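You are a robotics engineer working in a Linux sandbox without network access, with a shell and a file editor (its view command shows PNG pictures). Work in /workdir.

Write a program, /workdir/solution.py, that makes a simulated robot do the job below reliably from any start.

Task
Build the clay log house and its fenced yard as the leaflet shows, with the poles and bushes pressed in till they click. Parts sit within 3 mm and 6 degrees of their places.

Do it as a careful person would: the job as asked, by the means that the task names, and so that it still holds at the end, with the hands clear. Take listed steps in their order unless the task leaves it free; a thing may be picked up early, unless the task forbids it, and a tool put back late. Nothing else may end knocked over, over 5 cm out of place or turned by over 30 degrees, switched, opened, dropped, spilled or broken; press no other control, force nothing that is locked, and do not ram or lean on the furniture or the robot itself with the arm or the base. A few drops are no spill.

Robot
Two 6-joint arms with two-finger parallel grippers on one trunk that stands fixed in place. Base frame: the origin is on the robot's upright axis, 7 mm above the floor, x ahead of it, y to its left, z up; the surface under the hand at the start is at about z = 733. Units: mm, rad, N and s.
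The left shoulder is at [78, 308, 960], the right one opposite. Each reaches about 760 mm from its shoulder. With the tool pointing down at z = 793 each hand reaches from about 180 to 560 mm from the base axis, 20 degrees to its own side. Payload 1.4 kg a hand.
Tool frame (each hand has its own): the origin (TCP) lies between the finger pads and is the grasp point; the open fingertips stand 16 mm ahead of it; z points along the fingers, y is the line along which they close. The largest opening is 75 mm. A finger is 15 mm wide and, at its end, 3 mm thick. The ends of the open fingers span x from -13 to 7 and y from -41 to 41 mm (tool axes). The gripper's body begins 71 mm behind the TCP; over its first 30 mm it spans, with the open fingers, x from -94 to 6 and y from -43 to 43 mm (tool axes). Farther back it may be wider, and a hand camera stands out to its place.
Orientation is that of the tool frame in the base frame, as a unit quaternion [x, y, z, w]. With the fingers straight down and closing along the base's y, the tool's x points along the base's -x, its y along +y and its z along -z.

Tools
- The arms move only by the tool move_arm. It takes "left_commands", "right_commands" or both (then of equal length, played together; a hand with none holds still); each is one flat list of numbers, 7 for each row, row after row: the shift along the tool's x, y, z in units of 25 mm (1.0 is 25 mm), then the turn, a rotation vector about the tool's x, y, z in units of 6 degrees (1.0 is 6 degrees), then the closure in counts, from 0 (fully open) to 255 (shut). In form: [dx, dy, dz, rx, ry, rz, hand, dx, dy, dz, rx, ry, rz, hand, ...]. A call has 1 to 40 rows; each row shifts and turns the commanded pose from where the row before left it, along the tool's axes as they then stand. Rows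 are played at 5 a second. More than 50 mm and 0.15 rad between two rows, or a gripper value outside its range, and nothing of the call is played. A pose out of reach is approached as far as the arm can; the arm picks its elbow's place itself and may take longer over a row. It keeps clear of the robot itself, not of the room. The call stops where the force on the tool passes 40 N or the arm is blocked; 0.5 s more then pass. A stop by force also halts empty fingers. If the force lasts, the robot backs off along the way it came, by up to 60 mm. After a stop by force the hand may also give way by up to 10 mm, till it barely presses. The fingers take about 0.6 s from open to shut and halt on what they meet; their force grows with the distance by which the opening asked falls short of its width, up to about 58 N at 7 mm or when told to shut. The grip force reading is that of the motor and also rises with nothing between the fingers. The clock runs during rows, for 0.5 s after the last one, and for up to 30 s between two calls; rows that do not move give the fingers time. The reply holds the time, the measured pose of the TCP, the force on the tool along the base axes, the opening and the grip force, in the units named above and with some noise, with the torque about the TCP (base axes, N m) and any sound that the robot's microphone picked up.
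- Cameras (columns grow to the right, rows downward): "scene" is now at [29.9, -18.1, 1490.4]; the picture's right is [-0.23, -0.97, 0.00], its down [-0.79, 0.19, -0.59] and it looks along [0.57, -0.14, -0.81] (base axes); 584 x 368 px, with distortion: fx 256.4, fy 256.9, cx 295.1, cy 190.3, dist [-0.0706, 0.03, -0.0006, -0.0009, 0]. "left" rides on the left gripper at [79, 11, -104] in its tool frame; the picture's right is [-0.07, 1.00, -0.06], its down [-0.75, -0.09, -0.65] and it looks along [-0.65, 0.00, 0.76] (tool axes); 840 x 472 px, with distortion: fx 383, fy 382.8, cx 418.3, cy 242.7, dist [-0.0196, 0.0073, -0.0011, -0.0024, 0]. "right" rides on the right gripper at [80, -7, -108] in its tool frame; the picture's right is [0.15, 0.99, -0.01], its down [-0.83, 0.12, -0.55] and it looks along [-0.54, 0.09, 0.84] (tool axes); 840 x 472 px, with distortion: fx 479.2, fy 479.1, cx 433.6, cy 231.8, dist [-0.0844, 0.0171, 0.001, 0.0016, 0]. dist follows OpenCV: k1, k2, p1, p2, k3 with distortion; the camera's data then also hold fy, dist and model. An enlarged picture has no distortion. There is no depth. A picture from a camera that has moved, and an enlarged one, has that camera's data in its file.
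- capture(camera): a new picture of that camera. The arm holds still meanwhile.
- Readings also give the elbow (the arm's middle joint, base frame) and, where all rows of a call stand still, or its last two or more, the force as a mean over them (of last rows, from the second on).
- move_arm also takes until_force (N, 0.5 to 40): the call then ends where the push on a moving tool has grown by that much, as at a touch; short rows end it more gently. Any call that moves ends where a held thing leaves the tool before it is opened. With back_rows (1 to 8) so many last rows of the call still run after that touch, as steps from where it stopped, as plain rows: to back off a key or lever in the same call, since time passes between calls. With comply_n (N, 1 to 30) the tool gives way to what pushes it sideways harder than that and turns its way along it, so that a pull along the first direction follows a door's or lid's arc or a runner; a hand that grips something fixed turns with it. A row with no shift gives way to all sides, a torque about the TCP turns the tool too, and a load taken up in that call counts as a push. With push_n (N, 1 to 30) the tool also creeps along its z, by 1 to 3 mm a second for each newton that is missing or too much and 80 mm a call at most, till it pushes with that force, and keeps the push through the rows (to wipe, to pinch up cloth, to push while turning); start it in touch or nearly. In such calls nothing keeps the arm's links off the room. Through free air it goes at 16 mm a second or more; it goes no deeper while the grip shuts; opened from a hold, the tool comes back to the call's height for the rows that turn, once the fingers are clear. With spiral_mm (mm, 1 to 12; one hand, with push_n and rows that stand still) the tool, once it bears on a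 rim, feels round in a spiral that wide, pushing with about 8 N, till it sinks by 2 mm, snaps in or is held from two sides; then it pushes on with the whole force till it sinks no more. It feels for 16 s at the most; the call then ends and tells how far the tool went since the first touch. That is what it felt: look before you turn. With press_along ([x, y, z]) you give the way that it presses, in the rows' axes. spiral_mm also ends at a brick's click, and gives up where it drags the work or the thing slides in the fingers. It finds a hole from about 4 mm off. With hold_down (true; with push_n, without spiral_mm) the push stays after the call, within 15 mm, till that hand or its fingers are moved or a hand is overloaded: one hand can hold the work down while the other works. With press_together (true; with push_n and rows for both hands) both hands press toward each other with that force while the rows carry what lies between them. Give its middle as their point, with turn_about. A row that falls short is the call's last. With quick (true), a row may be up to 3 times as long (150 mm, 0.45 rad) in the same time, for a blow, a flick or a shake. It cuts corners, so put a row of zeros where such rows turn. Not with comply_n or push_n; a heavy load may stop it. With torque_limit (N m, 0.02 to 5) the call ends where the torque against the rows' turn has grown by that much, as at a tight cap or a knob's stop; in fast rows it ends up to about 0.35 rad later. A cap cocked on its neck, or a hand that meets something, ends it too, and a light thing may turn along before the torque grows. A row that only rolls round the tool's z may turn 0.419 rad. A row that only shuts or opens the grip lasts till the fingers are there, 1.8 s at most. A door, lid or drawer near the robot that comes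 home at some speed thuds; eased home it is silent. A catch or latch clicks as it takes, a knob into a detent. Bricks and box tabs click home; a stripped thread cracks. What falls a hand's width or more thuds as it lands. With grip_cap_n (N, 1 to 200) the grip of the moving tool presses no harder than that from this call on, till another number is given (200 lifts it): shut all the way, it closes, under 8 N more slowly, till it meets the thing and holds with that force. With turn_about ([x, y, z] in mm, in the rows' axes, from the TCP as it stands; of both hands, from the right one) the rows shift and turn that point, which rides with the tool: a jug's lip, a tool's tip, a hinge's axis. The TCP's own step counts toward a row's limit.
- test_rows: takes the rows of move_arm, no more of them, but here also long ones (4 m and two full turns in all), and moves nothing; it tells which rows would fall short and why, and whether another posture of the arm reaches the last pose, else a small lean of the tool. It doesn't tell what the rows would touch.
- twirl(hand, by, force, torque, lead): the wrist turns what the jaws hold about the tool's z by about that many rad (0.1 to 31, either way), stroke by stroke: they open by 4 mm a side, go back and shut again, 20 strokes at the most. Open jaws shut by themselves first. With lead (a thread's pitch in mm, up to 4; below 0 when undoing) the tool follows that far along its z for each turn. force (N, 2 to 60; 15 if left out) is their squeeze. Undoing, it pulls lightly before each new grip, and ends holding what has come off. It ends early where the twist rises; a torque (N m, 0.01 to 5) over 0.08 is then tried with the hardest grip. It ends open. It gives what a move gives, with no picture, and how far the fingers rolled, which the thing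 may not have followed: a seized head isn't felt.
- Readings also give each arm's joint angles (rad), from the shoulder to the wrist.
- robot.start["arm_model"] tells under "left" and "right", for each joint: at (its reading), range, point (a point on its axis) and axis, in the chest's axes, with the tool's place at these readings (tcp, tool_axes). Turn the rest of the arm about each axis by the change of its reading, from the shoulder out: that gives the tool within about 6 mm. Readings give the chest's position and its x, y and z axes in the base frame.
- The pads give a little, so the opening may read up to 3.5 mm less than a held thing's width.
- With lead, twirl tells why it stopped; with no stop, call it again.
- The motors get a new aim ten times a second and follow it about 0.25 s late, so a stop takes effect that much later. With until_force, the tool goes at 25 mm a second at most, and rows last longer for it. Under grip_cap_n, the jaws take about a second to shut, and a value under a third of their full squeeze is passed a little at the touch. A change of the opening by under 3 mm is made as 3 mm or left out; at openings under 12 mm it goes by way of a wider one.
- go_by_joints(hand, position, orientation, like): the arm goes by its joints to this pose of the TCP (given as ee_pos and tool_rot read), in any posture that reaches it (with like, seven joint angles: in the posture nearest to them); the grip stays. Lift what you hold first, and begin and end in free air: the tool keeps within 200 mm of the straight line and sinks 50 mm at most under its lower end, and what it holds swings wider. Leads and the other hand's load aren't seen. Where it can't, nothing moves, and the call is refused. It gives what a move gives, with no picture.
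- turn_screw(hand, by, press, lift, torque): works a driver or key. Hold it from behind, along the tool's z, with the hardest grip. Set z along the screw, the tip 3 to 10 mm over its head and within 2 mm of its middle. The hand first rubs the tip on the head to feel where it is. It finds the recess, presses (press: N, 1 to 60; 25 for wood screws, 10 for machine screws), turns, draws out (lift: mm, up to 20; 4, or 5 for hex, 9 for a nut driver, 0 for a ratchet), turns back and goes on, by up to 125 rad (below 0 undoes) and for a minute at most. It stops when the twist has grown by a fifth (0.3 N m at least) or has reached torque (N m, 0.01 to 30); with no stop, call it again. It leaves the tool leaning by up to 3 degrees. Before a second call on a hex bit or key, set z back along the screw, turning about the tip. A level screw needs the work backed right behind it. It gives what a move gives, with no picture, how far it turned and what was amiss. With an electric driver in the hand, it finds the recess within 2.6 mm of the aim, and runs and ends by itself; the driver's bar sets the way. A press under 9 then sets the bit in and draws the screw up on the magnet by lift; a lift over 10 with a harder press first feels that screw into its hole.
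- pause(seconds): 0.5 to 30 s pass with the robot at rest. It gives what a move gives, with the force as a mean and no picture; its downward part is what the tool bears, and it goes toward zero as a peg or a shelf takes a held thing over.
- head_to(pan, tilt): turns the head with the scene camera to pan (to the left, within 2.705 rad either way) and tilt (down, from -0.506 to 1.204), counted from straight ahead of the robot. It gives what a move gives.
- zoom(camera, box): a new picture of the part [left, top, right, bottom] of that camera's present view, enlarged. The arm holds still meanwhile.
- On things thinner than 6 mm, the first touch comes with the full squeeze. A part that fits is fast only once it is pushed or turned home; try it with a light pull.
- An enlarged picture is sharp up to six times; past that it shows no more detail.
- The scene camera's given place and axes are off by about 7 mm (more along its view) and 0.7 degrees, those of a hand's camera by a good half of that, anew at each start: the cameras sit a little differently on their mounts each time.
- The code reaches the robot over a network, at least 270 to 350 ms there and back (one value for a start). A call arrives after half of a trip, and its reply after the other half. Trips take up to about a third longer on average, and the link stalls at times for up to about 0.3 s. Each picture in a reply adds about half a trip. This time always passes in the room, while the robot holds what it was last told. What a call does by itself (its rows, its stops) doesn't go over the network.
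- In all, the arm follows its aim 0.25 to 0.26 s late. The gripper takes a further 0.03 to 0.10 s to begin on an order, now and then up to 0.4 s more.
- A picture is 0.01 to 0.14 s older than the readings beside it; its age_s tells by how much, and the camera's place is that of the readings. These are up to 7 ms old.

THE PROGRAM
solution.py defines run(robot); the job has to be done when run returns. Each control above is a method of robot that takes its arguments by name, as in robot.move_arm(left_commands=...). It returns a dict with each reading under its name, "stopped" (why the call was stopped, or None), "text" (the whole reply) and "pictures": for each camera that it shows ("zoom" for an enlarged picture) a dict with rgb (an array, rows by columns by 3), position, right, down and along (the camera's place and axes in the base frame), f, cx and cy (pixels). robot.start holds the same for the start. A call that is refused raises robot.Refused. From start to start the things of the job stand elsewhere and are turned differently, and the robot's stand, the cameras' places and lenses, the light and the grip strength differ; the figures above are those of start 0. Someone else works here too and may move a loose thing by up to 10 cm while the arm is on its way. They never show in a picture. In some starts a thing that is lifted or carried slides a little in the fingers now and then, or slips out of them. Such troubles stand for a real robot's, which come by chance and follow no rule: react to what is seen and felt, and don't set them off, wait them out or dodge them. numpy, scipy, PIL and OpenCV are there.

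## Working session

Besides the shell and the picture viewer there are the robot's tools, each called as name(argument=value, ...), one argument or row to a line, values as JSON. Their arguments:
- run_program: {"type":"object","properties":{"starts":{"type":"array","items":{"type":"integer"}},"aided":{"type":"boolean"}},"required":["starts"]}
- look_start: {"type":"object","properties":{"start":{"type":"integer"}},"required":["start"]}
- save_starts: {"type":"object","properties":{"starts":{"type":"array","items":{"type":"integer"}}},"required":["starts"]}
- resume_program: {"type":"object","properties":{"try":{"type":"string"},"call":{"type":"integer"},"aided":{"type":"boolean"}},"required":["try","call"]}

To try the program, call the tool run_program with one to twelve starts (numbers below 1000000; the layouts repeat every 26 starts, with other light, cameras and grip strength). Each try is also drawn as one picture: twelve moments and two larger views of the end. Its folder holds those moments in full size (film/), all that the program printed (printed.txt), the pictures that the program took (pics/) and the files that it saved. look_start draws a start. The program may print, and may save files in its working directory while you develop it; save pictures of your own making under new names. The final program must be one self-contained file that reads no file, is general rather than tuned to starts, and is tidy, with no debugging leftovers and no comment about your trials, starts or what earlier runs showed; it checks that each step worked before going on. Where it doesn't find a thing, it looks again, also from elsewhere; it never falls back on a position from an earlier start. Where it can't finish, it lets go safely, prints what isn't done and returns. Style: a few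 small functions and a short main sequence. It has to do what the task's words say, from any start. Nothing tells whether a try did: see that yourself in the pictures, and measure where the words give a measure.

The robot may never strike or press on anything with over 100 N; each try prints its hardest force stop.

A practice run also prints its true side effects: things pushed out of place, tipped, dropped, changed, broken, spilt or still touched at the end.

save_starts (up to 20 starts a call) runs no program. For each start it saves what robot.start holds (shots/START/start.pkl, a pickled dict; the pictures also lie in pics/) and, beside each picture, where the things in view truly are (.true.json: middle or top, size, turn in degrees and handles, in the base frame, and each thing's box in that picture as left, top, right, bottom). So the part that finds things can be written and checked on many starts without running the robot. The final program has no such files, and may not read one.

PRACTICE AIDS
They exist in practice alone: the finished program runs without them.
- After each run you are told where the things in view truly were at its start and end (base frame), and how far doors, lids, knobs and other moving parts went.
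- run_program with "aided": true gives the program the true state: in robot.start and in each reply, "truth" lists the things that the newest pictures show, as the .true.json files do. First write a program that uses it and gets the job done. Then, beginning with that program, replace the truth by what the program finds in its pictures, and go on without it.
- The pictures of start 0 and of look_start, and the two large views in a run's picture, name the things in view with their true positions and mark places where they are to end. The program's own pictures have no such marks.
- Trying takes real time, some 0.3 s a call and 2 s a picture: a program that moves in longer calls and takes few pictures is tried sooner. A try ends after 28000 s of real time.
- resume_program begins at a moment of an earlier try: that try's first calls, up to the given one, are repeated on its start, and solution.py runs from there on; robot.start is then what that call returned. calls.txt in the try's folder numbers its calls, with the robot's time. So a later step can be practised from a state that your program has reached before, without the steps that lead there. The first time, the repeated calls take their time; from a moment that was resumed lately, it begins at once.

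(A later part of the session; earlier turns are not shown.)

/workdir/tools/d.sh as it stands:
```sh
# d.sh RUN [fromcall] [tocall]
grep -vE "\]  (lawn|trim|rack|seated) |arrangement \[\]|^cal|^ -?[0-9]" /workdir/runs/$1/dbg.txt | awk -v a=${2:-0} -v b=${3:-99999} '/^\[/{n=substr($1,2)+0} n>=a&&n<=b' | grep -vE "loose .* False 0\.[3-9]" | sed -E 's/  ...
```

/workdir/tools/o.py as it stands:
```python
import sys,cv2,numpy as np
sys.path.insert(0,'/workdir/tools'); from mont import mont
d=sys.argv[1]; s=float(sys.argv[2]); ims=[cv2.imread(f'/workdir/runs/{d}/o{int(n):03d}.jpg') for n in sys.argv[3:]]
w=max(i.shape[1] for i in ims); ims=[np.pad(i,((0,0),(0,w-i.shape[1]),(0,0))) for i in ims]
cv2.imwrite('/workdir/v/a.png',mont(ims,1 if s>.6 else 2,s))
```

```bash
cd /workdir && cat src/h_hands.py src/k_main.py
```

```text
# ---------------------------------------------------------------- moving about, looking and taking

LOW_VIEWS = [*product((260, 320, 400, 480), (25, 35, 50))]  # the camera's distance and dip
HIGH_VIEWS = [*product((220, 280), (45, 60, 75)), (340, 35), (420, 35)]


class Hand(Arm):
    """An arm at work in the scene."""

    def __init__(self, robot, name):
        super().__init__(robot, name)
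        self.scene = self.other = self.load = self.grip = None
        self.error = np.eye(4)  # takes the arm's poses to where its camera finds them, beside the lawn

    @property
    def tool(self):
        return self.error @ self.pose

    @property
    def held(self):
        return Thing(self.load.kind, self.tool @ self.load.pose)

    @property
    def true_grip(self):
        return Grip(inv(self.load.pose), self.grip.width, 0)

    @property
    def hold(self):
        slid = norm(untwist(self.load.pose @ self.grip.pose)) > 7
        return Hold(0, self, self.true_grip if slid else Grip(self.grip.pose, self.grip.width, 0), self.held, None)

    def holding(self, pose):
        """The arm's pose that brings the load to this one."""
        return inv(self.error) @ pose @ inv(self.load.pose)

    def bulk(self):
        """The larger balls that fill the arm."""
        balls = arm_balls(self, self.angles, self.width)
        return balls[balls[:, 3] > 7]

    def room(self, angles, obstacles, others):
        """How far the arm and its load would stay from things and from the other arm."""
        balls = arm_balls(self, angles, self.width)
        apart = gap_between(balls[balls[:, 3] > 7], others).min()
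        if self.load:
            balls = np.vstack([balls, np.insert(apply(self.forward(angles), self.load.points), 3, 0, 1)])
        return min(obstacles.clearance(balls), apart / 2.5 - 5, 4 * self.camera_room(angles) + 10)

    def route(self, goal):
        """The stops on the lowest clear way to a pose, or None."""
        obstacles, others, routes = Obstacles(self.scene.things), self.other.bulk(), []
        out, back = [[end] * int(self.slack(end) > 0) for end in (self.pose, goal) @ shift(z=-70)]
        detours = [], [self.parked], out + back, [*out, self.parked, *back]
        for detour, level in product(detours, self.scene.height + np.array([0, 120, 170, 230, 300, 380])):
            up, over = [[shift(z=level - end[2, 3]) @ end] * int(end[2, 3] < level - 15) for end in (self.pose, goal)]
            stops = [self.inverse(pose) for pose in (self.pose, *up, *detour, *over, goal)]
            stops = np.clip(stops, JOINT_LOW + 0.06, JOINT_HIGH - 0.06)
            path = np.linspace(stops[:-1], stops[1:], 14, axis=1).reshape(-1, 6)
            rooms = np.array([self.room(angles, obstacles, others) for angles in path])
            ends = [rooms[k] - 3 + 60 * norm(path - path[k], axis=1) for k in (0, -1)]
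            lack = max(0, (np.min(ends, 0).clip(max=25) - rooms).max())
            if lack == 0 or rooms.min() > min(0, rooms[0] - 3):
                routes.append((lack + bool(self.load) * max(self.forward(stop)[2, 3] for stop in stops) / 25, stops[1:]))
            if lack == 0:
                break
        return cheapest_first(routes)[0][1] if routes else None

    def travel(self, *goals):
        """Goes to the first of these poses to which there is a way."""
        for goal in goals:
            stops = [] if norm(difference(goal, self.pose)) < 12 else self.route(goal)
            if stops is not None:
                for angles in stops:
                    self.jump(angles)
                return
        raise Stuck(f'the {self.name} arm finds no clear way')

    def park(self):
        self.travel(self.parked)

    def give_way(self):
        if not self.load:
            self.park()

    def viewpoints(self, thing, earlier, stands):
        """Poses from which the camera sees a thing well, and from another side than these earlier cameras."""
        points, middle, options = thing.points, thing.middle, []
        others = np.vstack([self.other.bulk() - (0, 0, depth, 0) for depth in (0, 50)])
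        obstacles, blinds = Obstacles(self.scene.things), Obstacles(self.scene.things, thing)
        fingers = arm_balls(self.other, self.other.angles, self.other.width)
        for (distance, dip), bearing in product(stands, range(-180, 180, 15)):
            pose = self.gazing(middle, distance, bearing, dip)
            if self.slack(pose) > 0 and self.room(self.inverse(pose), obstacles, others) > 25:
                eye = apply(pose, self.mount[:3, 3])
                sights = (points[:, None] + unit(eye - middle) * np.arange(12, distance, 14)[:, None]).reshape(-1, 3)
                gaps = gap_between(np.insert(sights, 3, 3, 1), fingers[fingers[:, 3] > 4])
                free = (np.minimum(blinds.gaps(sights), gaps).reshape(len(points), -1) > 0).all(1)
                alike = np.cos(np.radians([heading(middle - camera[:3, 3]) - bearing for camera in earlier]))
                options.append((5 * free.mean() - (3 + 0.7 * alike) @ alike ** 4 - distance / 200 - dip / 60
                                - 0.3 * norm(self.inverse(pose) - self.angles), pose))
        return [pose for _, pose in best_first(options)[:8]]

    def face(self, thing, earlier, stands):
        """Goes to a good viewpoint, or as near to one as it can."""
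        with suppress(Stuck):
            self.travel(*self.viewpoints(thing, earlier, stands))

    def picture(self, points):
        """A picture that takes in these points."""
        whole = View(None, self.lens, self.pose @ self.mount)
        pixels = whole.project(points).clip(0, 2 * self.lens[:2, 2])
        middle = whole.pose[:3, 3] + 200 * whole.ray((pixels.min(0) + pixels.max(0)) / 2)
        return self.look(middle, (np.ptp(pixels, axis=0) / (3.5, 2) + 1).max() / whole.scale(middle))

    def screened(self, view, thing, left_out=None):
        """The picture with the hands and whatever stands before a thing marked."""
        others = [other for other in self.scene.house[1:] + self.scene.parts if other not in (thing, left_out)]
        view.hide(screens(thing, others + self.scene.fixtures[1:2], view.pose[:3, 3])
                  + hand_pieces(view.pose @ inv(self.mount), self.width)
                  + hand_pieces(self.other.tool, self.other.width))
        return view

    def close_up(self, part, margin=25):
        return self.screened(self.picture(np.vstack(part.points[:, None] + margin * FACETS)), part)

    def lawn_view(self, thing):
        """A picture of a thing over the lawn, with the camera located by the lawn; None if that fails."""
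        lawn = self.scene.lawn
        view = self.picture(np.vstack([*thing.pieces, *lawn.pieces]))
        seen = lawn.seen_in(view)
        DBG(' lawn', self.name, None if seen is None else difference(seen, lawn.pose))
        if seen is None:
            return None
        if norm(difference(seen, lawn.pose)) > 12:
            self.scene.move(lawn, seen)
            raise Lost('the lawn has moved')
        self.error = lawn.pose @ inv(seen)
        view.pose = self.error @ view.pose
        return view

    def examine(self, part, grip):
        """Finds a part's exact pose from two sides, and stays before it."""
        least = 0.2 if part.kind in ('roof half', 'bush') or part is self.scene.latest else 0.36
        before, self.scene.latest = backed(part.pose @ grip.pose, 50), part
        self.other.give_way()
        self.face(part, [before @ self.mount], HIGH_VIEWS)
        views = [self.close_up(part)]
        self.travel(before)
        views.append(self.close_up(part))
        spread = np.sqrt(np.square([(6, 6, 2.5), (4, 4, 5)]) @ part.pose[:3, :3] ** 2).ravel()
        score, found = located(views, part, spread, self.scene.support(part.middle))
        if score < least * 0.93 ** self.scene.setbacks:
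            raise Lost(f'the {part.kind} is not where it was')
        part.pose = knob_up(face_on(views, found.pose), found.pose) if part.kind == 'door' else found.pose

    def seek(self, part):
        """Looks for a part that may have come to lie in any way, under or near its last place; tells if it is found."""
        drop, obstacles = part.middle[2] - self.scene.support(part.middle), Obstacles(self.scene.things, part)
        fallen, views = Thing(part.kind, shift(z=min(20 - drop, 0)) @ part.pose), []
        straight = [shift(z=-depth) @ part.pose for depth in np.arange(0, drop + 1, 20)]
        self.other.give_way()
        for _ in range(3):
            self.face(fallen, [view.pose for view in views], HIGH_VIEWS[3:])
            views.append(self.scene.balanced(self.close_up(fallen, 80)))
            options = [(0, None)]
            for view in views:
                view.hide(all_pieces(thing for thing in self.scene.house[1:] + self.scene.parts if thing is not part))
            for pose in either_way(part.kind, straight + tumbled(views[-2:], fallen)) if views[1:] else []:
                guess = Thing(part.kind, pose)
                score, found = located([self.screened(view, guess, part) for view in views[-2:]], guess, (5, 5, 5, 8, 8, 8), 0)
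                options += [(score, found)] * obstacles.bear(found)
            score, found = best_first(options)[0]
            if views[1:]: SOUGHT(self, views[-2:], part, fallen, score, found)
            if score > 0.28:
                part.pose = levelled(found)
                return True
        return False

    def lower(self, tool, opening):
        """Brings the fingers to a pose."""
        self.other.give_way()
        self.travel(backed(tool, 50))
        self.opening = opening
        self.slide(backed(tool, 28), 8)
        self.settle(backed(tool, 28), (2, 2, 2 - 4 * min(tool[2, 2], 0), 2, 2, 2))
        self.slide(tool, 10)
        self.settle(tool, 1.5)

    def lift(self, goal):
        """Draws straight back to a pose, as far as the arm reaches."""
        with suppress(Stuck):
            self.slide(goal, 10)

    def grasp(self, thing, grip):
        self.lower(thing.pose @ grip.pose, grip.opening)
        self.set_jaws(0)
        DBG('gripped', difference(self.pose, thing.pose @ grip.pose), self.width)
        if not -3 < self.width - grip.width < 3:
            raise Lost(f'the fingers miss the {thing.kind}')

    def take(self, part, grip, giver=None):
        self.grasp(part, grip)
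        slip = untwist(inv(self.pose) @ part.pose @ grip.pose) * (1, 0, 1, 0, 1, 0)
        self.load, self.grip, self.error = Thing(part.kind, twist(slip) @ inv(grip.pose)), grip, np.eye(4)
        self.scene.parts.remove(part)
        if giver:
            giver.let_go()
            giver.park()
        else:
            self.lift(shift(z=60) @ self.pose)

    def lay_down(self, pose):
        self.error = np.eye(4)
        self.travel(self.holding(shift(z=50) @ pose))
        self.slide(self.holding(shift(z=10) @ pose), 10)
        self.settle(self.holding(shift(z=8) @ pose), (3, 3, 4, 2, 2, 3))
        self.slide(self.holding(pose), 4, (0, 0, -3))
        self.scene.latest = self.held
        self.scene.parts.append(self.scene.latest)
        self.let_go()

    def let_go(self):
        self.load = None
        self.set_jaws(self.width + 14)
        self.lift(backed(self.pose, 50))
        self.set_jaws(75)


def levelled(part):
    """A part's pose; a round one that lies on its side is turned about its axis till its y is level."""
    return part.pose @ turn('z', heading(-part.pose[2]) if part.kind in ROUND and part.pose[2, 2] < 0.95 else 0)


def crossing(sights, pose, middle, spread):
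    """Where the middle of a part is, near a pose, by its poses in several views."""
    weight, pull = np.diag(1 / np.square(spread)), np.zeros(3)
    for view, sight in sights:
        ray = unit(apply(sight, middle) - view.pose[:3, 3]) @ pose[:3, :3]
        across = np.eye(3) - np.outer(ray, ray)
        weight, pull = weight + across, pull + across @ (apply(inv(pose) @ sight, middle) - middle)
    return shift(*apply(pose, middle + np.linalg.solve(weight, pull)) - apply(sight, middle)) @ sight


def tumbled(views, part):
    """Likely poses of a part that lies in any way, some way off."""
    kind, middle, options = part.kind, marks(part.kind).mean(0), []
    if kind == 'bush':
        spots = [view.ground(view.pose[:3, 3] + view.ray(heart), part.middle[2]) for view in views
                 for heart in rose_hearts(view, part.middle, 150) if not sample(view.cover, [heart])]
        return distinct([((norm(spots - spot, axis=1) < 18).sum(), shift(*spot) @ inv(BALL_MIDDLE)) for spot in spots], 6)
    rolls = [0] if kind in ('pole', 'beam') else range(0, 360 if kind == 'roof half' else 181, 18)
    rests = attitudes(kind, FALLEN[kind], 5) + attitudes(kind, product(range(-90, 91, 18), rolls), 10)
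    poses = [shift(*part.middle - apply(rest, middle)) @ rest for rest in rests]
    for found in zip(*(sweep(view, kind, poses, 90, 2.5) for view in views)):
        scores, sights = zip(*found)
        pose = crossing(zip(views, sights), sights[0], middle, (40, 40, 40))
        misses = [norm(view.project(apply(pose, middle)) - view.project(apply(sight, middle))) / view.scale(part.middle)
                  for view, sight in zip(views, sights)]
        options.append((np.mean(scores) / (1 + (max(misses) / 8) ** 2), pose))
    return distinct(options, 12)


def located(views, part, spread, floor):
    """A part's pose from close pictures, with its score; it is known to about this spread along its own axes."""
    if part.kind != 'bush':
        return by_outline(views, part, spread, floor)
    sights = [bush_in(view, part.pose, spread[0]) for view in views]
    score, pose = best_first((min(2 * score, 0.6), pose) for score, pose in reversed(sights))[0]
    LOCATED(views, part, spread, floor, Thing('bush', pose), score, sights)
    return (score, Thing('bush', pose)) if score or len(views) == 1 else upturned_bush(views, (pose @ BALL_MIDDLE)[:3, 3])


def upturned_bush(views, middle):
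    """A bush near a point that shows its peg and but few of its roses, with its score."""
    rests = [shift(*middle - (0, 0, 12)) @ turn('z', yaw) @ ball_lying(tilt)
             for yaw in range(0, 360, 15) for tilt in range(85, 180, 13)]
    scores = np.sum([[score for score, _ in sweep(view, 'upturned bush', rests, 16, 1)] for view in views], 0)
    score, found = by_outline(views, Thing('upturned bush', rests[scores.argmax()]), (6, 6, 6, 8, 8, 1), 0)
    hearts = sum(len(rose_hearts(view, found.middle, 15)) for view in views)
    return min(score, 0.35) * (hearts > 1), Thing('bush', found.pose)


def by_outline(views, part, spread, floor):
    middle, spread = shift(*marks(part.kind).mean(0)), np.array(spread)
    foot = min(floor + 1 - part.pose[2, 3], middle[2, 3]) if part.pose[2, 2] > 0.9 else WHOLE
    axis = np.eye(6)[3 + spread[3:].argmax()] * spread
    turned = [part.pose @ middle @ twist(share * axis) @ inv(middle) for share in np.linspace(-2, 2, 7)]
    sights = [search(view, part.kind, turned, 16, 1, foot)[0][1] for view in views]
    guesses = [part.pose] + [crossing(chosen, part.pose, middle[:3, 3], spread[:3])
                             for chosen in [*zip(zip(views, sights)), zip(views, sights)]]
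    options = [rated(views, part.kind, guess, spread / 2, foot, 0.3) for guess in guesses]
    odd = [norm(untwist(inv(part.pose) @ found.pose) / spread) for _, found in options]
    score, found = best_first((score / (1 + (off / 8) ** 2), found) for (score, found), off in zip(options, odd))[0]
    LOCATED(views, part, spread, floor, found, score, options)
    return score, found

# ---------------------------------------------------------------- the job

def ways_on(scene, hands, part, seats):
    """Holds by which a part that cannot go straight to its seat is laid down more handily, freed or passed on."""
    obstacles, holds = Obstacles(scene.things, part), takings(hands, scene.things, part)
    onward = carried(all_holds(hands, part), seats, obstacles)
    if part.kind in LYING and holds and onward:
        yield way_to_rest(holds, resting_places(scene, part, []), obstacles, onward)
    for tilt in range(51, int(np.degrees(np.arccos(0.999 * part.pose[2, 2]))) - 25, 20) if part.kind == 'bush' else ():
        places = resting_places(scene, part, [], ball_lying(tilt))
        yield way_to_rest(takings(hands, scene.things, part, any_grips), places, obstacles)
    for other in scene.parts:
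        if other is not part and other.kind in LYING and norm(other.middle - part.middle) < 130:
            freed = moves(hands, [thing for thing in scene.things if thing is not other], [part], seats)
            yield freed and way_aside(scene, hands, other, [footprint([part], margin=60)])


def next_move(scene, hands, kind, seats):
    """The hold by which to take the next part, strays on the lawn first; it has no pose if it has to be changed."""
    parts = scene.riders(scene.lawn) or [part for part in scene.parts if part.kind == kind]
    wanted = [part for part in parts if part.kind == kind]
    if not parts:
        raise Lost(f'no {kind} is in sight')
    for hold in chain(moves(hands, scene.things, wanted, seats), *(ways_on(scene, hands, part, seats) for part in wanted)):
        if hold:
            return hold
    for give, part in product((0, 3, 6), parts):
        holds, scene.latest = takings(hands, scene.things, part, any_grips, give), part
        passing = part in wanted and way_across(hands, holds, seats, Obstacles(scene.things, part))
        for hold in passing or holds:
            return hold._replace(pose=None)
    raise Stuck(f'no {kind} can be brought to its place')


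def hand_over(scene, giver, hold):
    DBG('===== pass', giver.name, untwist(hold.pose))
    giver.error = np.eye(4)
    hold.arm.park()
    giver.travel(giver.holding(hold.pose))
    part = giver.held
    scene.parts.append(part)
    try:
        hold.arm.examine(part, hold.grip)
        hold.arm.take(part, hold.grip, giver)
    finally:
        scene.parts = [other for other in scene.parts if other is not part]


def resting_hold(scene, hand):
    """A way to lay down what a hand holds: upright, or else as it hangs when the fingers point down."""
    hanging = grounded(hand.load.kind, DOWN @ hand.load.pose)
    for attitude in [None, hanging] if hand.load.kind in STANDING else [hanging]:
        if hold := way_to_rest([hand.hold], resting_places(scene, hand.held, [], attitude), Obstacles(scene.things)):
            return hold
    raise Stuck(f'there is no room for the {hand.load.kind}')


def onward_hold(scene, hands, kind, seats):
    """Passes what is held from hand to hand till it can be set into its seat; gives that hold, or one to lay it down."""
    for passes in range(4):
        giver, obstacles = next(hand for hand in hands if hand.load), Obstacles(scene.things)
        if giver.load.kind != kind:
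            break
        if any(grip.pose is giver.grip.pose for grip in grips_for(kind)):
            for hold in carried([giver.hold], seats, obstacles):
                return hold
        if passes == 3 or not (passing := way_across(hands, [giver.hold], seats, obstacles)):
            break
        hand_over(scene, giver, passing[1])
    return resting_hold(scene, giver)


def place_part(scene, hands, kind, place):
    for _ in range(5):
        seats = turns_of(kind, scene.lawn.pose @ place)
        hold = None if any(hand.load for hand in hands) else fetch(lambda: next_move(scene, hands, kind, seats))
        if hold is None or hold.pose is None:
            hold = onward_hold(scene, hands, kind, seats)
        DBG('fetched', hold.part.kind, hold.arm.name, hold.cost)
        if any(hold.pose is seat for seat in seats):
            fitting = Fitting(hold.arm, hold.pose)
            fitting.insert()
            fitting.release()
            scene.built.append((kind, place))
            return
        hold.arm.lay_down(hold.pose)
    raise Stuck(f'the {kind} does not come to lie handily')


def withdraw(scene, hands, wanted=()):
    """Takes the hands out of the way; they keep only a part of a wanted kind."""
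    for hand in sorted(hands, key=lambda hand: (bool(hand.load), hand.opening < 75)):
        if hand.load:
            hand.note(hand.robot.pause(seconds=1))
            if hand.width < hand.grip.width - 4:
                scene.latest, hand.load = hand.held, None
                scene.parts.append(scene.latest)
        if hand.load:
            hand.lift(shift(z=60) @ hand.pose)
            if hand.load.kind not in wanted:
                hand.lay_down(resting_hold(scene, hand).pose)
        elif hand.opening < 75:
            hand.let_go()
        hand.give_way()


def look_again(scene, hands):
    """Looks for the part last dealt with, then over the whole table, and from the hands too for what is still missing."""
    kept = [part for part in scene.parts if part is scene.latest]
    if scene.missing:
        scene.phantoms = []
    if kept and not nearer(hands, scene.latest).seek(scene.latest):
        scene.phantoms.append(kept.pop())
    for hand in hands:
        hand.park()
    scene.survey(kept)
    for hand in hands:
        if scene.missing and not hand.load:
            hand.travel(hand.gazing((430, -170 * hand.side, scene.height), 430, 25 * hand.side, 68))
            plan = plan_of(hand.look(scene.lawn.middle, 1000), lambda point: hand.look(point, 150), scene.height)
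            unseen = cv2.dilate(1 - plan.rgb.any(2).astype(np.uint8), np.ones((15, 15)))
            scene.gather(scene.balanced(plan), FALLEN, unseen | scene.paper, True)
            hand.park()


def persist(scene, hands, action, *details):
    """Tries a step several times, and tells if it worked.

    After a trouble it withdraws the hands and looks anew; after the same one again, it also takes the part anew.
    """
    troubles = []
    for attempt in range(TRIES):
        try:
            scene.setbacks = attempt
            if attempt:
                withdraw(scene, hands, details[:troubles.count(troubles[-1]) % 2])
                look_again(scene, hands)
            if attempt % 2 and action is place_part:
                bring_near(scene, hands)
            action(scene, hands, *details)
            scene.margin, scene.phantoms = 15, []
            return True
        except Trouble as trouble:
            print(f'{trouble}; looking again')
            troubles.append(str(trouble))
            TROUBLE(trouble)
            CKPT(scene, hands)
            scene.margin = min(scene.margin + 10 * isinstance(trouble, Stuck), 45)
    with suppress(Trouble):
        withdraw(scene, hands)
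    return False


def set_up(robot, hands, pan):
    """Raises and calibrates the arms, and looks over the table."""
    for hand in hands:
        hand.rise()
    head = Head(robot, pan)
    lawn = Lawn(head)
    calibrate(hands, head, lawn)
    scene = Scene(head, hands, lawn)
    for hand, other in zip(hands, hands[::-1]):
        hand.scene, hand.other = scene, other
    scene.survey()
    scene.homes = {board.kind: board.pose for board in (lawn, *scene.racks)}
    return scene


def find_work(robot, hands):
    """Sets up, if need be again with the head turned otherwise; gives the scene or None."""
    for pan in (0, 0, 0.2, -0.2):
        try:
            return set_up(robot, hands, pan)
        except Trouble as trouble:
            print(f'{trouble}; looking again')
    return None


def run(robot):
    if RESUME: scene, hands = RESTORE(robot)
    else:
        hands = [Hand(robot, 'left'), Hand(robot, 'right')]
        scene = find_work(robot, hands)
    if scene is None:
        print('Nothing is built.')
        return
    STATE['scene'] = scene
    CKPT(scene, hands)
    if not scene.built:
        persist(scene, hands, bring_near)
    for kind, place in list(chain(*STEPS))[len(scene.built):]:
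        CKPT(scene, hands)
        DBG('=====', kind)
        if not persist(scene, hands, place_part, kind, place):
            print('Not built:', ', '.join(KIT[len(scene.built):]))
            return
    CKPT(scene, hands)
    if not persist(scene, hands, put_racks_back):
        print('The racks are not back in their places.')
```

```bash
cd /workdir && cat src/j_boards.py dev/dbg.py && W=200 tools/d.sh 039_start35 | grep -n "===== beam" 
```

```text
# ---------------------------------------------------------------- bringing things within reach

HANDLES = {  # what a board may be dragged by, and by how many mm off its middle the grip keeps it from turning
    'dowel': 12, 'pole': 12, 'short fence': 25, 'long fence': 25, **dict.fromkeys(('door', *WALLS), 70)}


def fetch(choose):
    """Takes a part by the hold that is chosen, and chosen again after a close look at it."""
    examined = []
    while True:
        hold = choose()
        if (hold.arm, hold.part) in examined:
            hold.arm.take(hold.part, hold.grip)
            return hold
        hold.arm.examine(hold.part, hold.grip)
        hold.part.pose = levelled(hold.part)
        examined.append((hold.arm, hold.part))


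def way_aside(scene, hands, part, lanes, ghosts=()):
    """The easiest way to lay a part down outside these lanes, and clear of things that are yet to come, or None."""
    holds = takings(hands, scene.things, part)
    return holds and way_to_rest(holds, resting_places(scene, part, lanes), Obstacles([*scene.things, *ghosts], part))


def on_table(scene, part):
    """Whether a part rests on the table, if only with one end."""
    feet = part.points[marks(part.kind)[:, 2] < 5]
    borne = feet[scene.support(feet) > scene.height, :2].astype(np.float32)
    if len(borne) in (0, len(feet)):
        return len(borne) == 0
    return cv2.pointPolygonTest(cv2.convexHull(borne), part.middle[:2], True) < -2 - 6 * (part.kind == 'bush')


def clear_lanes(scene, hands, shifts):
    """Takes away what lies in the way of the boards, or only half on one."""
    def choose():
        hold = way_aside(scene, hands, part, lanes, ghosts)
        if not hold:
            raise Stuck(f'the {part.kind} cannot be laid aside')
        return hold

    lanes = [footprint([board], [10 * unit(way), way], 25 if board is scene.lawn else 12) for board, way in shifts]
    ghosts = [Thing(thing.kind, shift(*way) @ thing.pose) for board, way in shifts for thing in scene.riders(board)]
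    for part in list(scene.parts):
        if on_table(scene, part) and overlap(lanes[0], footprint([part])):
            DBG('===== aside', part.kind)
            try:
                hold = fetch(choose)
                hold.arm.lay_down(hold.pose)
            except Stuck as stuck:
                print(stuck)


def best_pull(scene, hands, board, way):
    """The hold by which a board is dragged farthest on its way without turning much, and that stretch of the way."""
    things, options, radius = scene.things, [], norm(HALVES[board.kind]) / 1.8
    askew = (difference(scene.homes[board.kind], board.pose)[5] + 90) % 180 - 90
    for handle in things:
        inside = (abs(apply(inv(board.pose), handle.pose[:3, 3])) < (*HALVES[board.kind], RACK_TOP + 3)).all()
        if inside and handle.kind in HANDLES and handle.pose[2, 2] > 0.98:
            lever = np.cross(handle.pose[:3, 3] - board.pose[:3, 3], (*unit(way), 0))[2]
            rate = np.degrees(np.copysign(max(abs(lever) - HANDLES[handle.kind], 1), lever) / (radius ** 2 + lever ** 2))
            stretch = unit(way) * np.clip((askew + 13 * np.sign(rate)) / rate, 0, norm(way))
            holds = carried(all_holds(hands, handle), [handle.pose], Obstacles(things, handle))
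            holds = carried(holds, [shift(*stretch) @ handle.pose], Obstacles(scene.fixtures)) * int(norm(stretch) > 12)
            options += [(norm(stretch) - 2 * hold.cost - abs(askew - rate * norm(stretch)), hold, stretch) for hold in holds]
    if not options:
        raise Stuck(f'the {board.kind} cannot be dragged')
    return best_first(options)[0][1:]


def shove(hand, board, way):
    """Moves a board with the fingers that are on it, then looks where it has got to."""
    start = hand.pose
    hand.haul(way, 11 if board.kind == 'lawn' else 4)
    DBG('hauled', way, difference(hand.pose, start), hand.reply[hand.name + '_wrist_force'])
    hand.scene.move(board, shift(*(hand.pose - start)[:2, 3]) @ board.pose)
    hand.let_go()
    hand.park()
    hand.scene.track(board)


def drag(scene, hands, board, way):
    (_, hand, grip, handle, _), stretch = best_pull(scene, hands, board, way)
    DBG('===== drag', board.kind, way, hand.name, handle.kind, stretch)
    if board is scene.lawn:
        hand.other.give_way()
        hand.travel(backed(handle.pose @ grip.pose, 50))
        hand.lawn_view(handle)
    else:
        hand.examine(handle, grip)
    hand.grasp(handle, grip)
    shove(hand, board, stretch)


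def bring_near(scene, hands):
    """Drags the lawn and the racks till the arms reach all that they have to."""
    for count in range(12):
        shifts = arrangement(scene, hands)
        DBG('arrangement', [(board.kind, way.round()) for board, way in shifts])
        if not shifts:
            break
        free = [hand for hand in hands if not hand.load]
        clear_lanes(scene, free, shifts)
        drag(scene, free, *shifts[0])
    if count:
        scene.survey()


def pushes_home(scene, hands, board):
    """Ways in which shut fingers may push a board by an edge toward where it lay: cost, hand, its pose, board, way."""
    miss, others = untwist(inv(board.pose) @ scene.homes[board.kind]), {scene.lawn, *scene.racks} - {board}
    paper = sum(scene.paper_in(footprint([Thing(board.kind, pose)])) for pose in (board.pose, scene.homes[board.kind]))
    beside = Obstacles(scene.things, board)
    beyond = Obstacles(scene.fixtures + scene.racks) if board is scene.lawn else beside
    for (axis, half), share in product(zip(np.eye(3), HALVES[board.kind]), (1, 0.7, 0.4)):
        way, inward = share * board.pose[:2, :3] @ (axis * miss[:3]).clip(-150, 150), axis * np.sign(miss[:3])
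        lane = footprint([board], [way / 2, way + 12 * unit(way)])
        swept = max(0, scene.paper_in(footprint([board], [(0, 0), way])) - paper)
        if norm(way) > 14 and swept < 500 * (1 + scene.setbacks) and not any(overlap(lane, footprint([other])) for other in others):
            aside = np.clip(((miss[5] + 90) % 180 - 90) * 100 / (norm(way) + 30), -half / 3, half / 3)
            spot = shift(*-inward * (half + 16)) @ turn('z', heading(inward)) @ shift(0, -aside, scene.height + 4 - board.pose[2, 3])
            holds = [Hold(swept / 20 - norm(way), hand, Grip(fingers_at(spot, yaw, pitch), 0, 0, 0), board, None)
                     for hand, yaw, pitch in product(hands, (-135, -90, 90, 135, 180), PITCHES)]
            for gone, obstacles in ((0 * way, Obstacles(scene.things)), (14 * unit(way), beside), (way, beyond)):
                holds = carried(holds, [shift(*gone) @ board.pose], obstacles)
            for hold in holds:
                yield hold.cost, hold.arm, board.pose @ hold.grip.pose, board, way + 10 * unit(way)


def put_racks_back(scene, hands):
    """Pushes the racks to where they lay; the lawn is moved back only while it is in their way."""
    for _ in range(20):
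        astray = [rack for rack in scene.racks if norm((scene.homes[rack.kind] - rack.pose)[:2, 3]) > 32]
        DBG('===== back', [(rack.kind, difference(scene.homes[rack.kind], rack.pose).round()) for rack in astray])
        if not astray:
            return
        pushes = (cheapest_first(chain(*(pushes_home(scene, hands, rack) for rack in astray)))
                  or cheapest_first(pushes_home(scene, hands, scene.lawn)))
        if pushes:
            _, hand, tool, board, way = pushes[0]
            DBG('===== push', board.kind, way)
            hand.lower(tool, 0)
            shove(hand, board, way)
        else:
            drag(scene, hands, scene.lawn, 50 * unit((scene.homes['lawn'] - scene.lawn.pose)[:2, 3]))
    raise Stuck('the racks are not back in their places')

# ---- development hooks
import pickle, time, traceback
np.set_printoptions(precision=2, suppress=True, linewidth=200)
LOG=[]; REPLIES=[]
def P(*a):
    print(*a,file=open('dbg.txt','a'))
class Spy:
    def __init__(s,robot): s.r=robot; s.start=robot.start; s.Refused=robot.Refused; s.n=0; s.t=0
    def __getattr__(s,name):
        def call(**kw):
            r=getattr(s.r,name)(**kw); s.n+=1; s.t=r.get('time_s',s.t)
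            REPLIES.append((name,kw,{k:({c:{a:b for a,b in p.items() if a!='rgb'} for c,p in v.items()} if k=='pictures' else v) for k,v in r.items()}))
            return r
        return call
_ls=least_squares
def least_squares(f,x,**kw):
    r=_ls(f,x,**kw)
    if len(x)==34 and kw['loss']=='cauchy': P('cal',r.x,'res',np.sort(abs(f(r.x)))[-4:])
    return r
_run=run
def run(robot):
    global SPY
    SPY=Spy(robot); t0=time.time()
    try: _run(SPY)
    finally:
        pickle.dump(dict(start=dict(SPY.start),replies=REPLIES,log=LOG),open('log.pkl','wb')); print('real s',round(time.time()-t0),'cpu',round(time.process_time()))
import os
NPIC=[0]
def SOUND(r): return [l for l in r['text'].split('\n') if 'heard' in l]
def DBG(tag,*a):
    if a and isinstance(a[0],list) and a[0] and isinstance(a[0][0],View):
        views,thing=a[:2]; a=(thing.kind,)+a[2:]; NPIC[0]+=1; ims=[]
        for v in views:
            im=np.ascontiguousarray(v.rgb[...,::-1]); im[cv2.morphologyEx(v.cover,cv2.MORPH_GRADIENT,np.ones((2,2)))>0]=(255,0,255)
            for p in v.project(outline(v,thing.kind,thing.pose,3/v.scale(thing.pose[:3,3]))[0]).round().astype(int):
                if 0<=p[1]<im.shape[0] and 0<=p[0]<im.shape[1]: im[p[1],p[0]]=(255,255,0)
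            ims.append(im)
        cv2.imwrite(f'o{NPIC[0]:03d}.jpg',np.hstack(ims),[cv2.IMWRITE_JPEG_QUALITY,93])
        pickle.dump(([dict(rgb=v.rgb,lens=v.lens,pose=v.pose,cover=v.cover) for v in views],thing.__dict__),open(f'o{NPIC[0]:03d}.pkl','wb')); tag+=f' #{NPIC[0]}'
    P(f'[{SPY.n} {SPY.t:.0f}s]',tag,*[np.round(x,1) if isinstance(x,np.ndarray) else round(x,2) if isinstance(x,float) else x for x in a])
class _Pk(pickle.Pickler):
    def persistent_id(s,o):
        if isinstance(o,Spy): return 'robot'
        if isinstance(o,type) and globals().get(o.__name__) is o and o.__module__==Spy.__module__: return o.__name__
class _Un(pickle.Unpickler):
    def persistent_load(s,k): return SPY if k=='robot' else globals()[k]
T0=time.time(); LIMIT=5000
def CKPT(*state):
    state[0].plan.__dict__.pop('colours',0)
    _Pk(open(f'ck{SPY.n}.pkl','wb')).dump(state); P('ckpt',SPY.n)
    if time.time()-T0>LIMIT: raise SystemError('time limit')
def RESTORE(robot):
    SPY.n=RESUME[1]; SPY.start=pickle.load(open(f'/workdir/runs/{RESUME[0]}/log.pkl','rb'))['start']; st=_Un(open(f'/workdir/runs/{RESUME[0]}/ck{RESUME[1]}.pkl','rb')).load()
    if len(st[0].fixtures)==3: st[0].fixtures.insert(2,Thing('neck',np.eye(4)))
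    st[0].hands=st[1]; st[0].setbacks=0; st[1][0].clicks=st[1][1].clicks=0; st[0].__dict__.setdefault('latest',None); st[0].__dict__.setdefault('phantoms',[])
    return st
KINDS={'log gable':'gable','plank door':'door','ridge beam':'beam','corner pole':'pole','rose bush':'bush'}
STATE={}
def TRUE(thing):
    """truth minus estimate, in the part's axes"""
    sc=STATE.get('scene'); lawn=part=None
    pts=np.vstack(pieces_of(thing.kind,np.eye(4))); c=apply(thing.pose,(pts.max(0)+pts.min(0))/2)
    for n,kw,r in REPLIES[::-1]:
        lawn=next((t for t in r.get('truth') or [] if 'lawn' in t['name']),None)
        if lawn: break
    if not lawn or not sc: return ''
    W=sc.lawn.pose@inv(shift(*np.array(lawn['centre'])-[0,0,21])@turn('z',lawn['yaw']))
    o=[(apply(W,t['centre'])-c,t) for t in REPLIES[-1][2].get('truth') or [] if KINDS.get(t['name'],t['name'])==thing.kind]
    if not o: return ''
    d,t=min(o,key=lambda e:norm(e[0])); yaw=(t['yaw']+heading(W[:,0])-heading(thing.pose[:,0])+45)%90-45
    return f"true{np.round(d@thing.pose[:3,:3],1)} yaw {yaw:.0f} tilt {t['tilt']}/{np.degrees(np.arccos(min(1,thing.pose[2,2]))):.0f}"
def LOCATED(views,part,spread,floor,found,score,options):
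    DBG('located',views,found,score,untwist(inv(part.pose)@found.pose),' '.join(f'{s:.2f}' for s,_ in options),TRUE(found))
    pickle.dump((part.pose,spread,floor),open(f'g{NPIC[0]:03d}.pkl','wb'))
def TROUBLE(t):
    DBG('TROUBLE',repr(t),' < '.join(f.name for f in traceback.extract_tb(t.__traceback__)[:0:-1]),'|',REPLIES[-1][2]['text'][:300].replace('\n',' / ') if REPLIES[-1][2].get('stopped') else '')
def SURVEYED(sc):
    STATE['scene']=sc; v=sc.plan; im=np.ascontiguousarray(v.rgb[...,::-1])
    for t in sc.parts+sc.racks:
        for p in v.project(outline(v,t.kind,t.pose,2.5)[0]).round().astype(int):
            if 0<=p[1]<im.shape[0] and 0<=p[0]<im.shape[1]: im[p[1],p[0]]=(255,255,0)
    cv2.imwrite(f's{SPY.n}.jpg',im); DBG('surveyed; missing',sc.missing,'wall',untwist(sc.fixtures[-1].pose)[[1,5]])
    pickle.dump(dict(plan=dict(rgb=v.rgb,lens=v.lens,pose=v.pose),lawn=sc.lawn.pose,built=sc.built),open(f's{SPY.n}.pkl','wb'))
TRIES=7
def SOUGHT(hand,views,part,fallen,score,found):
    sc=hand.scene; f=found or fallen
    DBG('sought',[hand.screened(v,f,part) for v in views],f,score,untwist(f.pose),TRUE(f))
    pickle.dump(dict(part=part.pose,fallen=fallen.pose,things=[t.__dict__ if t is not sc.lawn else dict(kind='lawn',pose=t.pose) for t in sc.things if t is not part]),open(f'k{NPIC[0]:03d}.pkl','wb'))
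_LOC=LOCATED
def LOCATED(*a):
    if not any(f.name=='seek' for f in traceback.extract_stack()): _LOC(*a)
# deliberate drops
DROPS=os.path.exists('/workdir/dev/drops.txt') and dict(l.strip().split(':') for l in open('/workdir/dev/drops.txt') if ':' in l) or {}
_ins=Fitting.insert
def _dropping(self):
    h=self.hand; sc=h.scene; done=sc.__dict__.setdefault('dropped',[])
    if self.kind in DROPS and self.kind not in done:
        done.append(self.kind); rs=np.random.RandomState(int(abs(h.pose[0,3])*100)); lo,hi=map(float,DROPS[self.kind].split())
        goal=h.holding(shift(z=ENTRIES[self.kind][0]+30)@self.seat); f=rs.uniform(lo,hi); mid=nudged(h.pose,f*difference(goal,h.pose)); mid[2,3]=max(mid[2,3],sc.height+110)
        while h.room(h.inverse(mid),Obstacles(sc.things),h.other.bulk())<15 and mid[2,3]<1000: mid[2,3]+=10
        h.travel(mid); h.opening=h.width+10; h.play([h.aim]); h.opening=0; h.play([h.aim]); DBG('DROPPED',self.kind,f,mid[:3,3])
        raise Trouble('the held thing left the tool')
    return _ins(self)
Fitting.insert=_dropping
225:[778] ===== beam
```

```bash
cd /workdir && W=200 tools/d.sh 039_start35 | sed -n '225,300p' | grep -v "seated" ; grep -n "loose beam\|aside\|drag" runs/039_start35/dbg.txt | head -20; python3 tools/o.py 039_start35 0.9 56 57 58
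```

```text
[778] ===== beam
[785] located #56 beam 0.27 [3.4 4.5 0.2 -0.2 -0.4 0.5] 0.27 0.04 0.27 0.13 true[-2.5 -4.7 -0.3] yaw -0 tilt 0/2
[785] TROUBLE Lost('the beam is not where it was') examine < fetch < place_part | 
ckpt 785
[790] sought #57 beam 0 [216.1 -130.7 744.9 -1.2 -1.8 123.8] true[0.9 -0.2 -0.1] yaw 0 tilt 0/2
[792] sought #58 beam 0 [216.1 -130.7 744.9 -1.2 -1.8 123.8] true[0.9 -0.2 -0.1] yaw 0 tilt 0/2
[807] surveyed; missing [] wall [558 -13.9]
[813] located #59 beam 0.32 [-2.4 -10.3 -6.8 -0 -1.2 0.9] 0.30 0.37 0.36 0.23 true[168.9 140.5 -6.9] yaw -35 tilt 0/0
[813] TROUBLE Lost('the beam is not where it was') examine < fetch < place_part | 
ckpt 813
[818] sought #60 beam 0.28 [286.3 -338.2 752.5 0.4 0.4 69.1] true[169.5 140.3 -8.7] yaw -35 tilt 0/1
[833] surveyed; missing [] wall [558 -13.9]
[837] located #61 beam 0.48 [0.9 11.3 -0.9 -0 -0.1 -0.1] 0.12 0.51 0.12 0.10 true[168.2 129.4 -8 ] yaw -35 tilt 0/1
[848] gripped [0.9 0.4 4.6 0 -0 0 ] 0.0
[848] TROUBLE Lost('the fingers miss the beam') grasp < take < fetch < place_part | 
ckpt 848
[857] sought #62 beam 0.29 [275.3 -333.1 751.6 0.5 -0 69 ] true[168.4 128.4 -8.5] yaw -35 tilt 0/0
[872] surveyed; missing [] wall [558 -13.9]
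[878] located #63 beam 0.36 [-4.6 -10.9 -0.3 0.1 -0.1 0 ] 0.35 0.35 0.38 0.24 true[173.1 139.3 -8.9] yaw -35 tilt 0/1
[886] gripped [0.7 -1.5 4.7 -0.9 0 -0.2] 0.0
[886] TROUBLE Lost('the fingers miss the beam') grasp < take < fetch < place_part | 
ckpt 886
[897] sought #64 beam 0.32 [295.7 -290.1 744.6 0.1 -4.2 -112.1] true[-117.9 -133.9 11.3] yaw -34 tilt 0/4
[912] surveyed; missing [] wall [558 -13.9]
[918] located #65 beam 0.33 [0.2 -2.2 5.1 0.4 1.2 0.4] 0.35 0.35 0.33 0.34 true[-119.4 -130.7 4.7] yaw -35 tilt 0/4
[926] gripped [7.7 6.7 5.8 3.2 -2.5 0.3] 0.0
[926] TROUBLE Lost('the fingers miss the beam') grasp < take < fetch < place_part | 
ckpt 926
[935] sought #66 beam 0.35 [291.8 -288.6 753.4 0.3 -5.9 -112.6] true[-116.9 -131.2 6.6] yaw -33 tilt 0/5
[950] surveyed; missing [] wall [558 -13.9]
[956] located #67 beam 0.33 [1.5 12.1 -3.8 0.1 2.3 1.4] 0.31 0.36 0.32 0.15 true[-122.2 -140.4 5.7] yaw -35 tilt 0/4
[964] gripped [1.7 6.3 5.1 2.3 -1.2 0.4] 0.0
[964] TROUBLE Lost('the fingers miss the beam') grasp < take < fetch < place_part | 
ckpt 964
[975] sought #68 beam 0.21 [308.7 -244.8 759.6 24.9 -7.4 86.6] true[97.7 89.2 -71.8] yaw 38 tilt 0/24
[977] sought #69 beam 0.19 [360.7 -351.8 752.6 -1.4 6.1 -112.3] true[-149.3 -217.5 -31.7] yaw -34 tilt 0/5
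[992] surveyed; missing [] wall [558 -13.9]
[996] located #70 beam 0.32 [-3.2 0.4 -6.2 0.3 -0.6 0.6] 0.28 0.22 0.35 0.36 true[40.3 136.8 -6.4] yaw -36 tilt 0/1
[1004] gripped [1.1 -0 6.5 -0.2 0 -0.2] 0.0
[1004] TROUBLE Lost('the fingers miss the beam') grasp < take < fetch < place_part | 
ckpt 1004
20:[64 66s]  loose beam False 0.64 [ 213.1 -129.4  759.2]
26:[64 66s] ===== drag lawn [-147.3   25.3] left dowel [-91.3  15.7]
31:[83 126s] ===== drag lawn [-60.4  -5. ] right dowel [-60.4  -5. ]
36:[98 149s] ===== drag lawn [-17.5  23. ] left dowel [-17.5  23. ]
41:[112 171s] ===== aside lower side wall
44:[128 195s] ===== drag wall rack [-120    0] left plain end wall [-120.    0.]
67:[164 224s]  loose beam False 0.64 [ 213.1 -129.4  759.2]
362:[807 1133s]  loose beam False 0.36 [ 279.8 -334.4  756.7]
406:[992 1419s]  loose beam False 0.35 [ 333.  -214.3  755.2]
```

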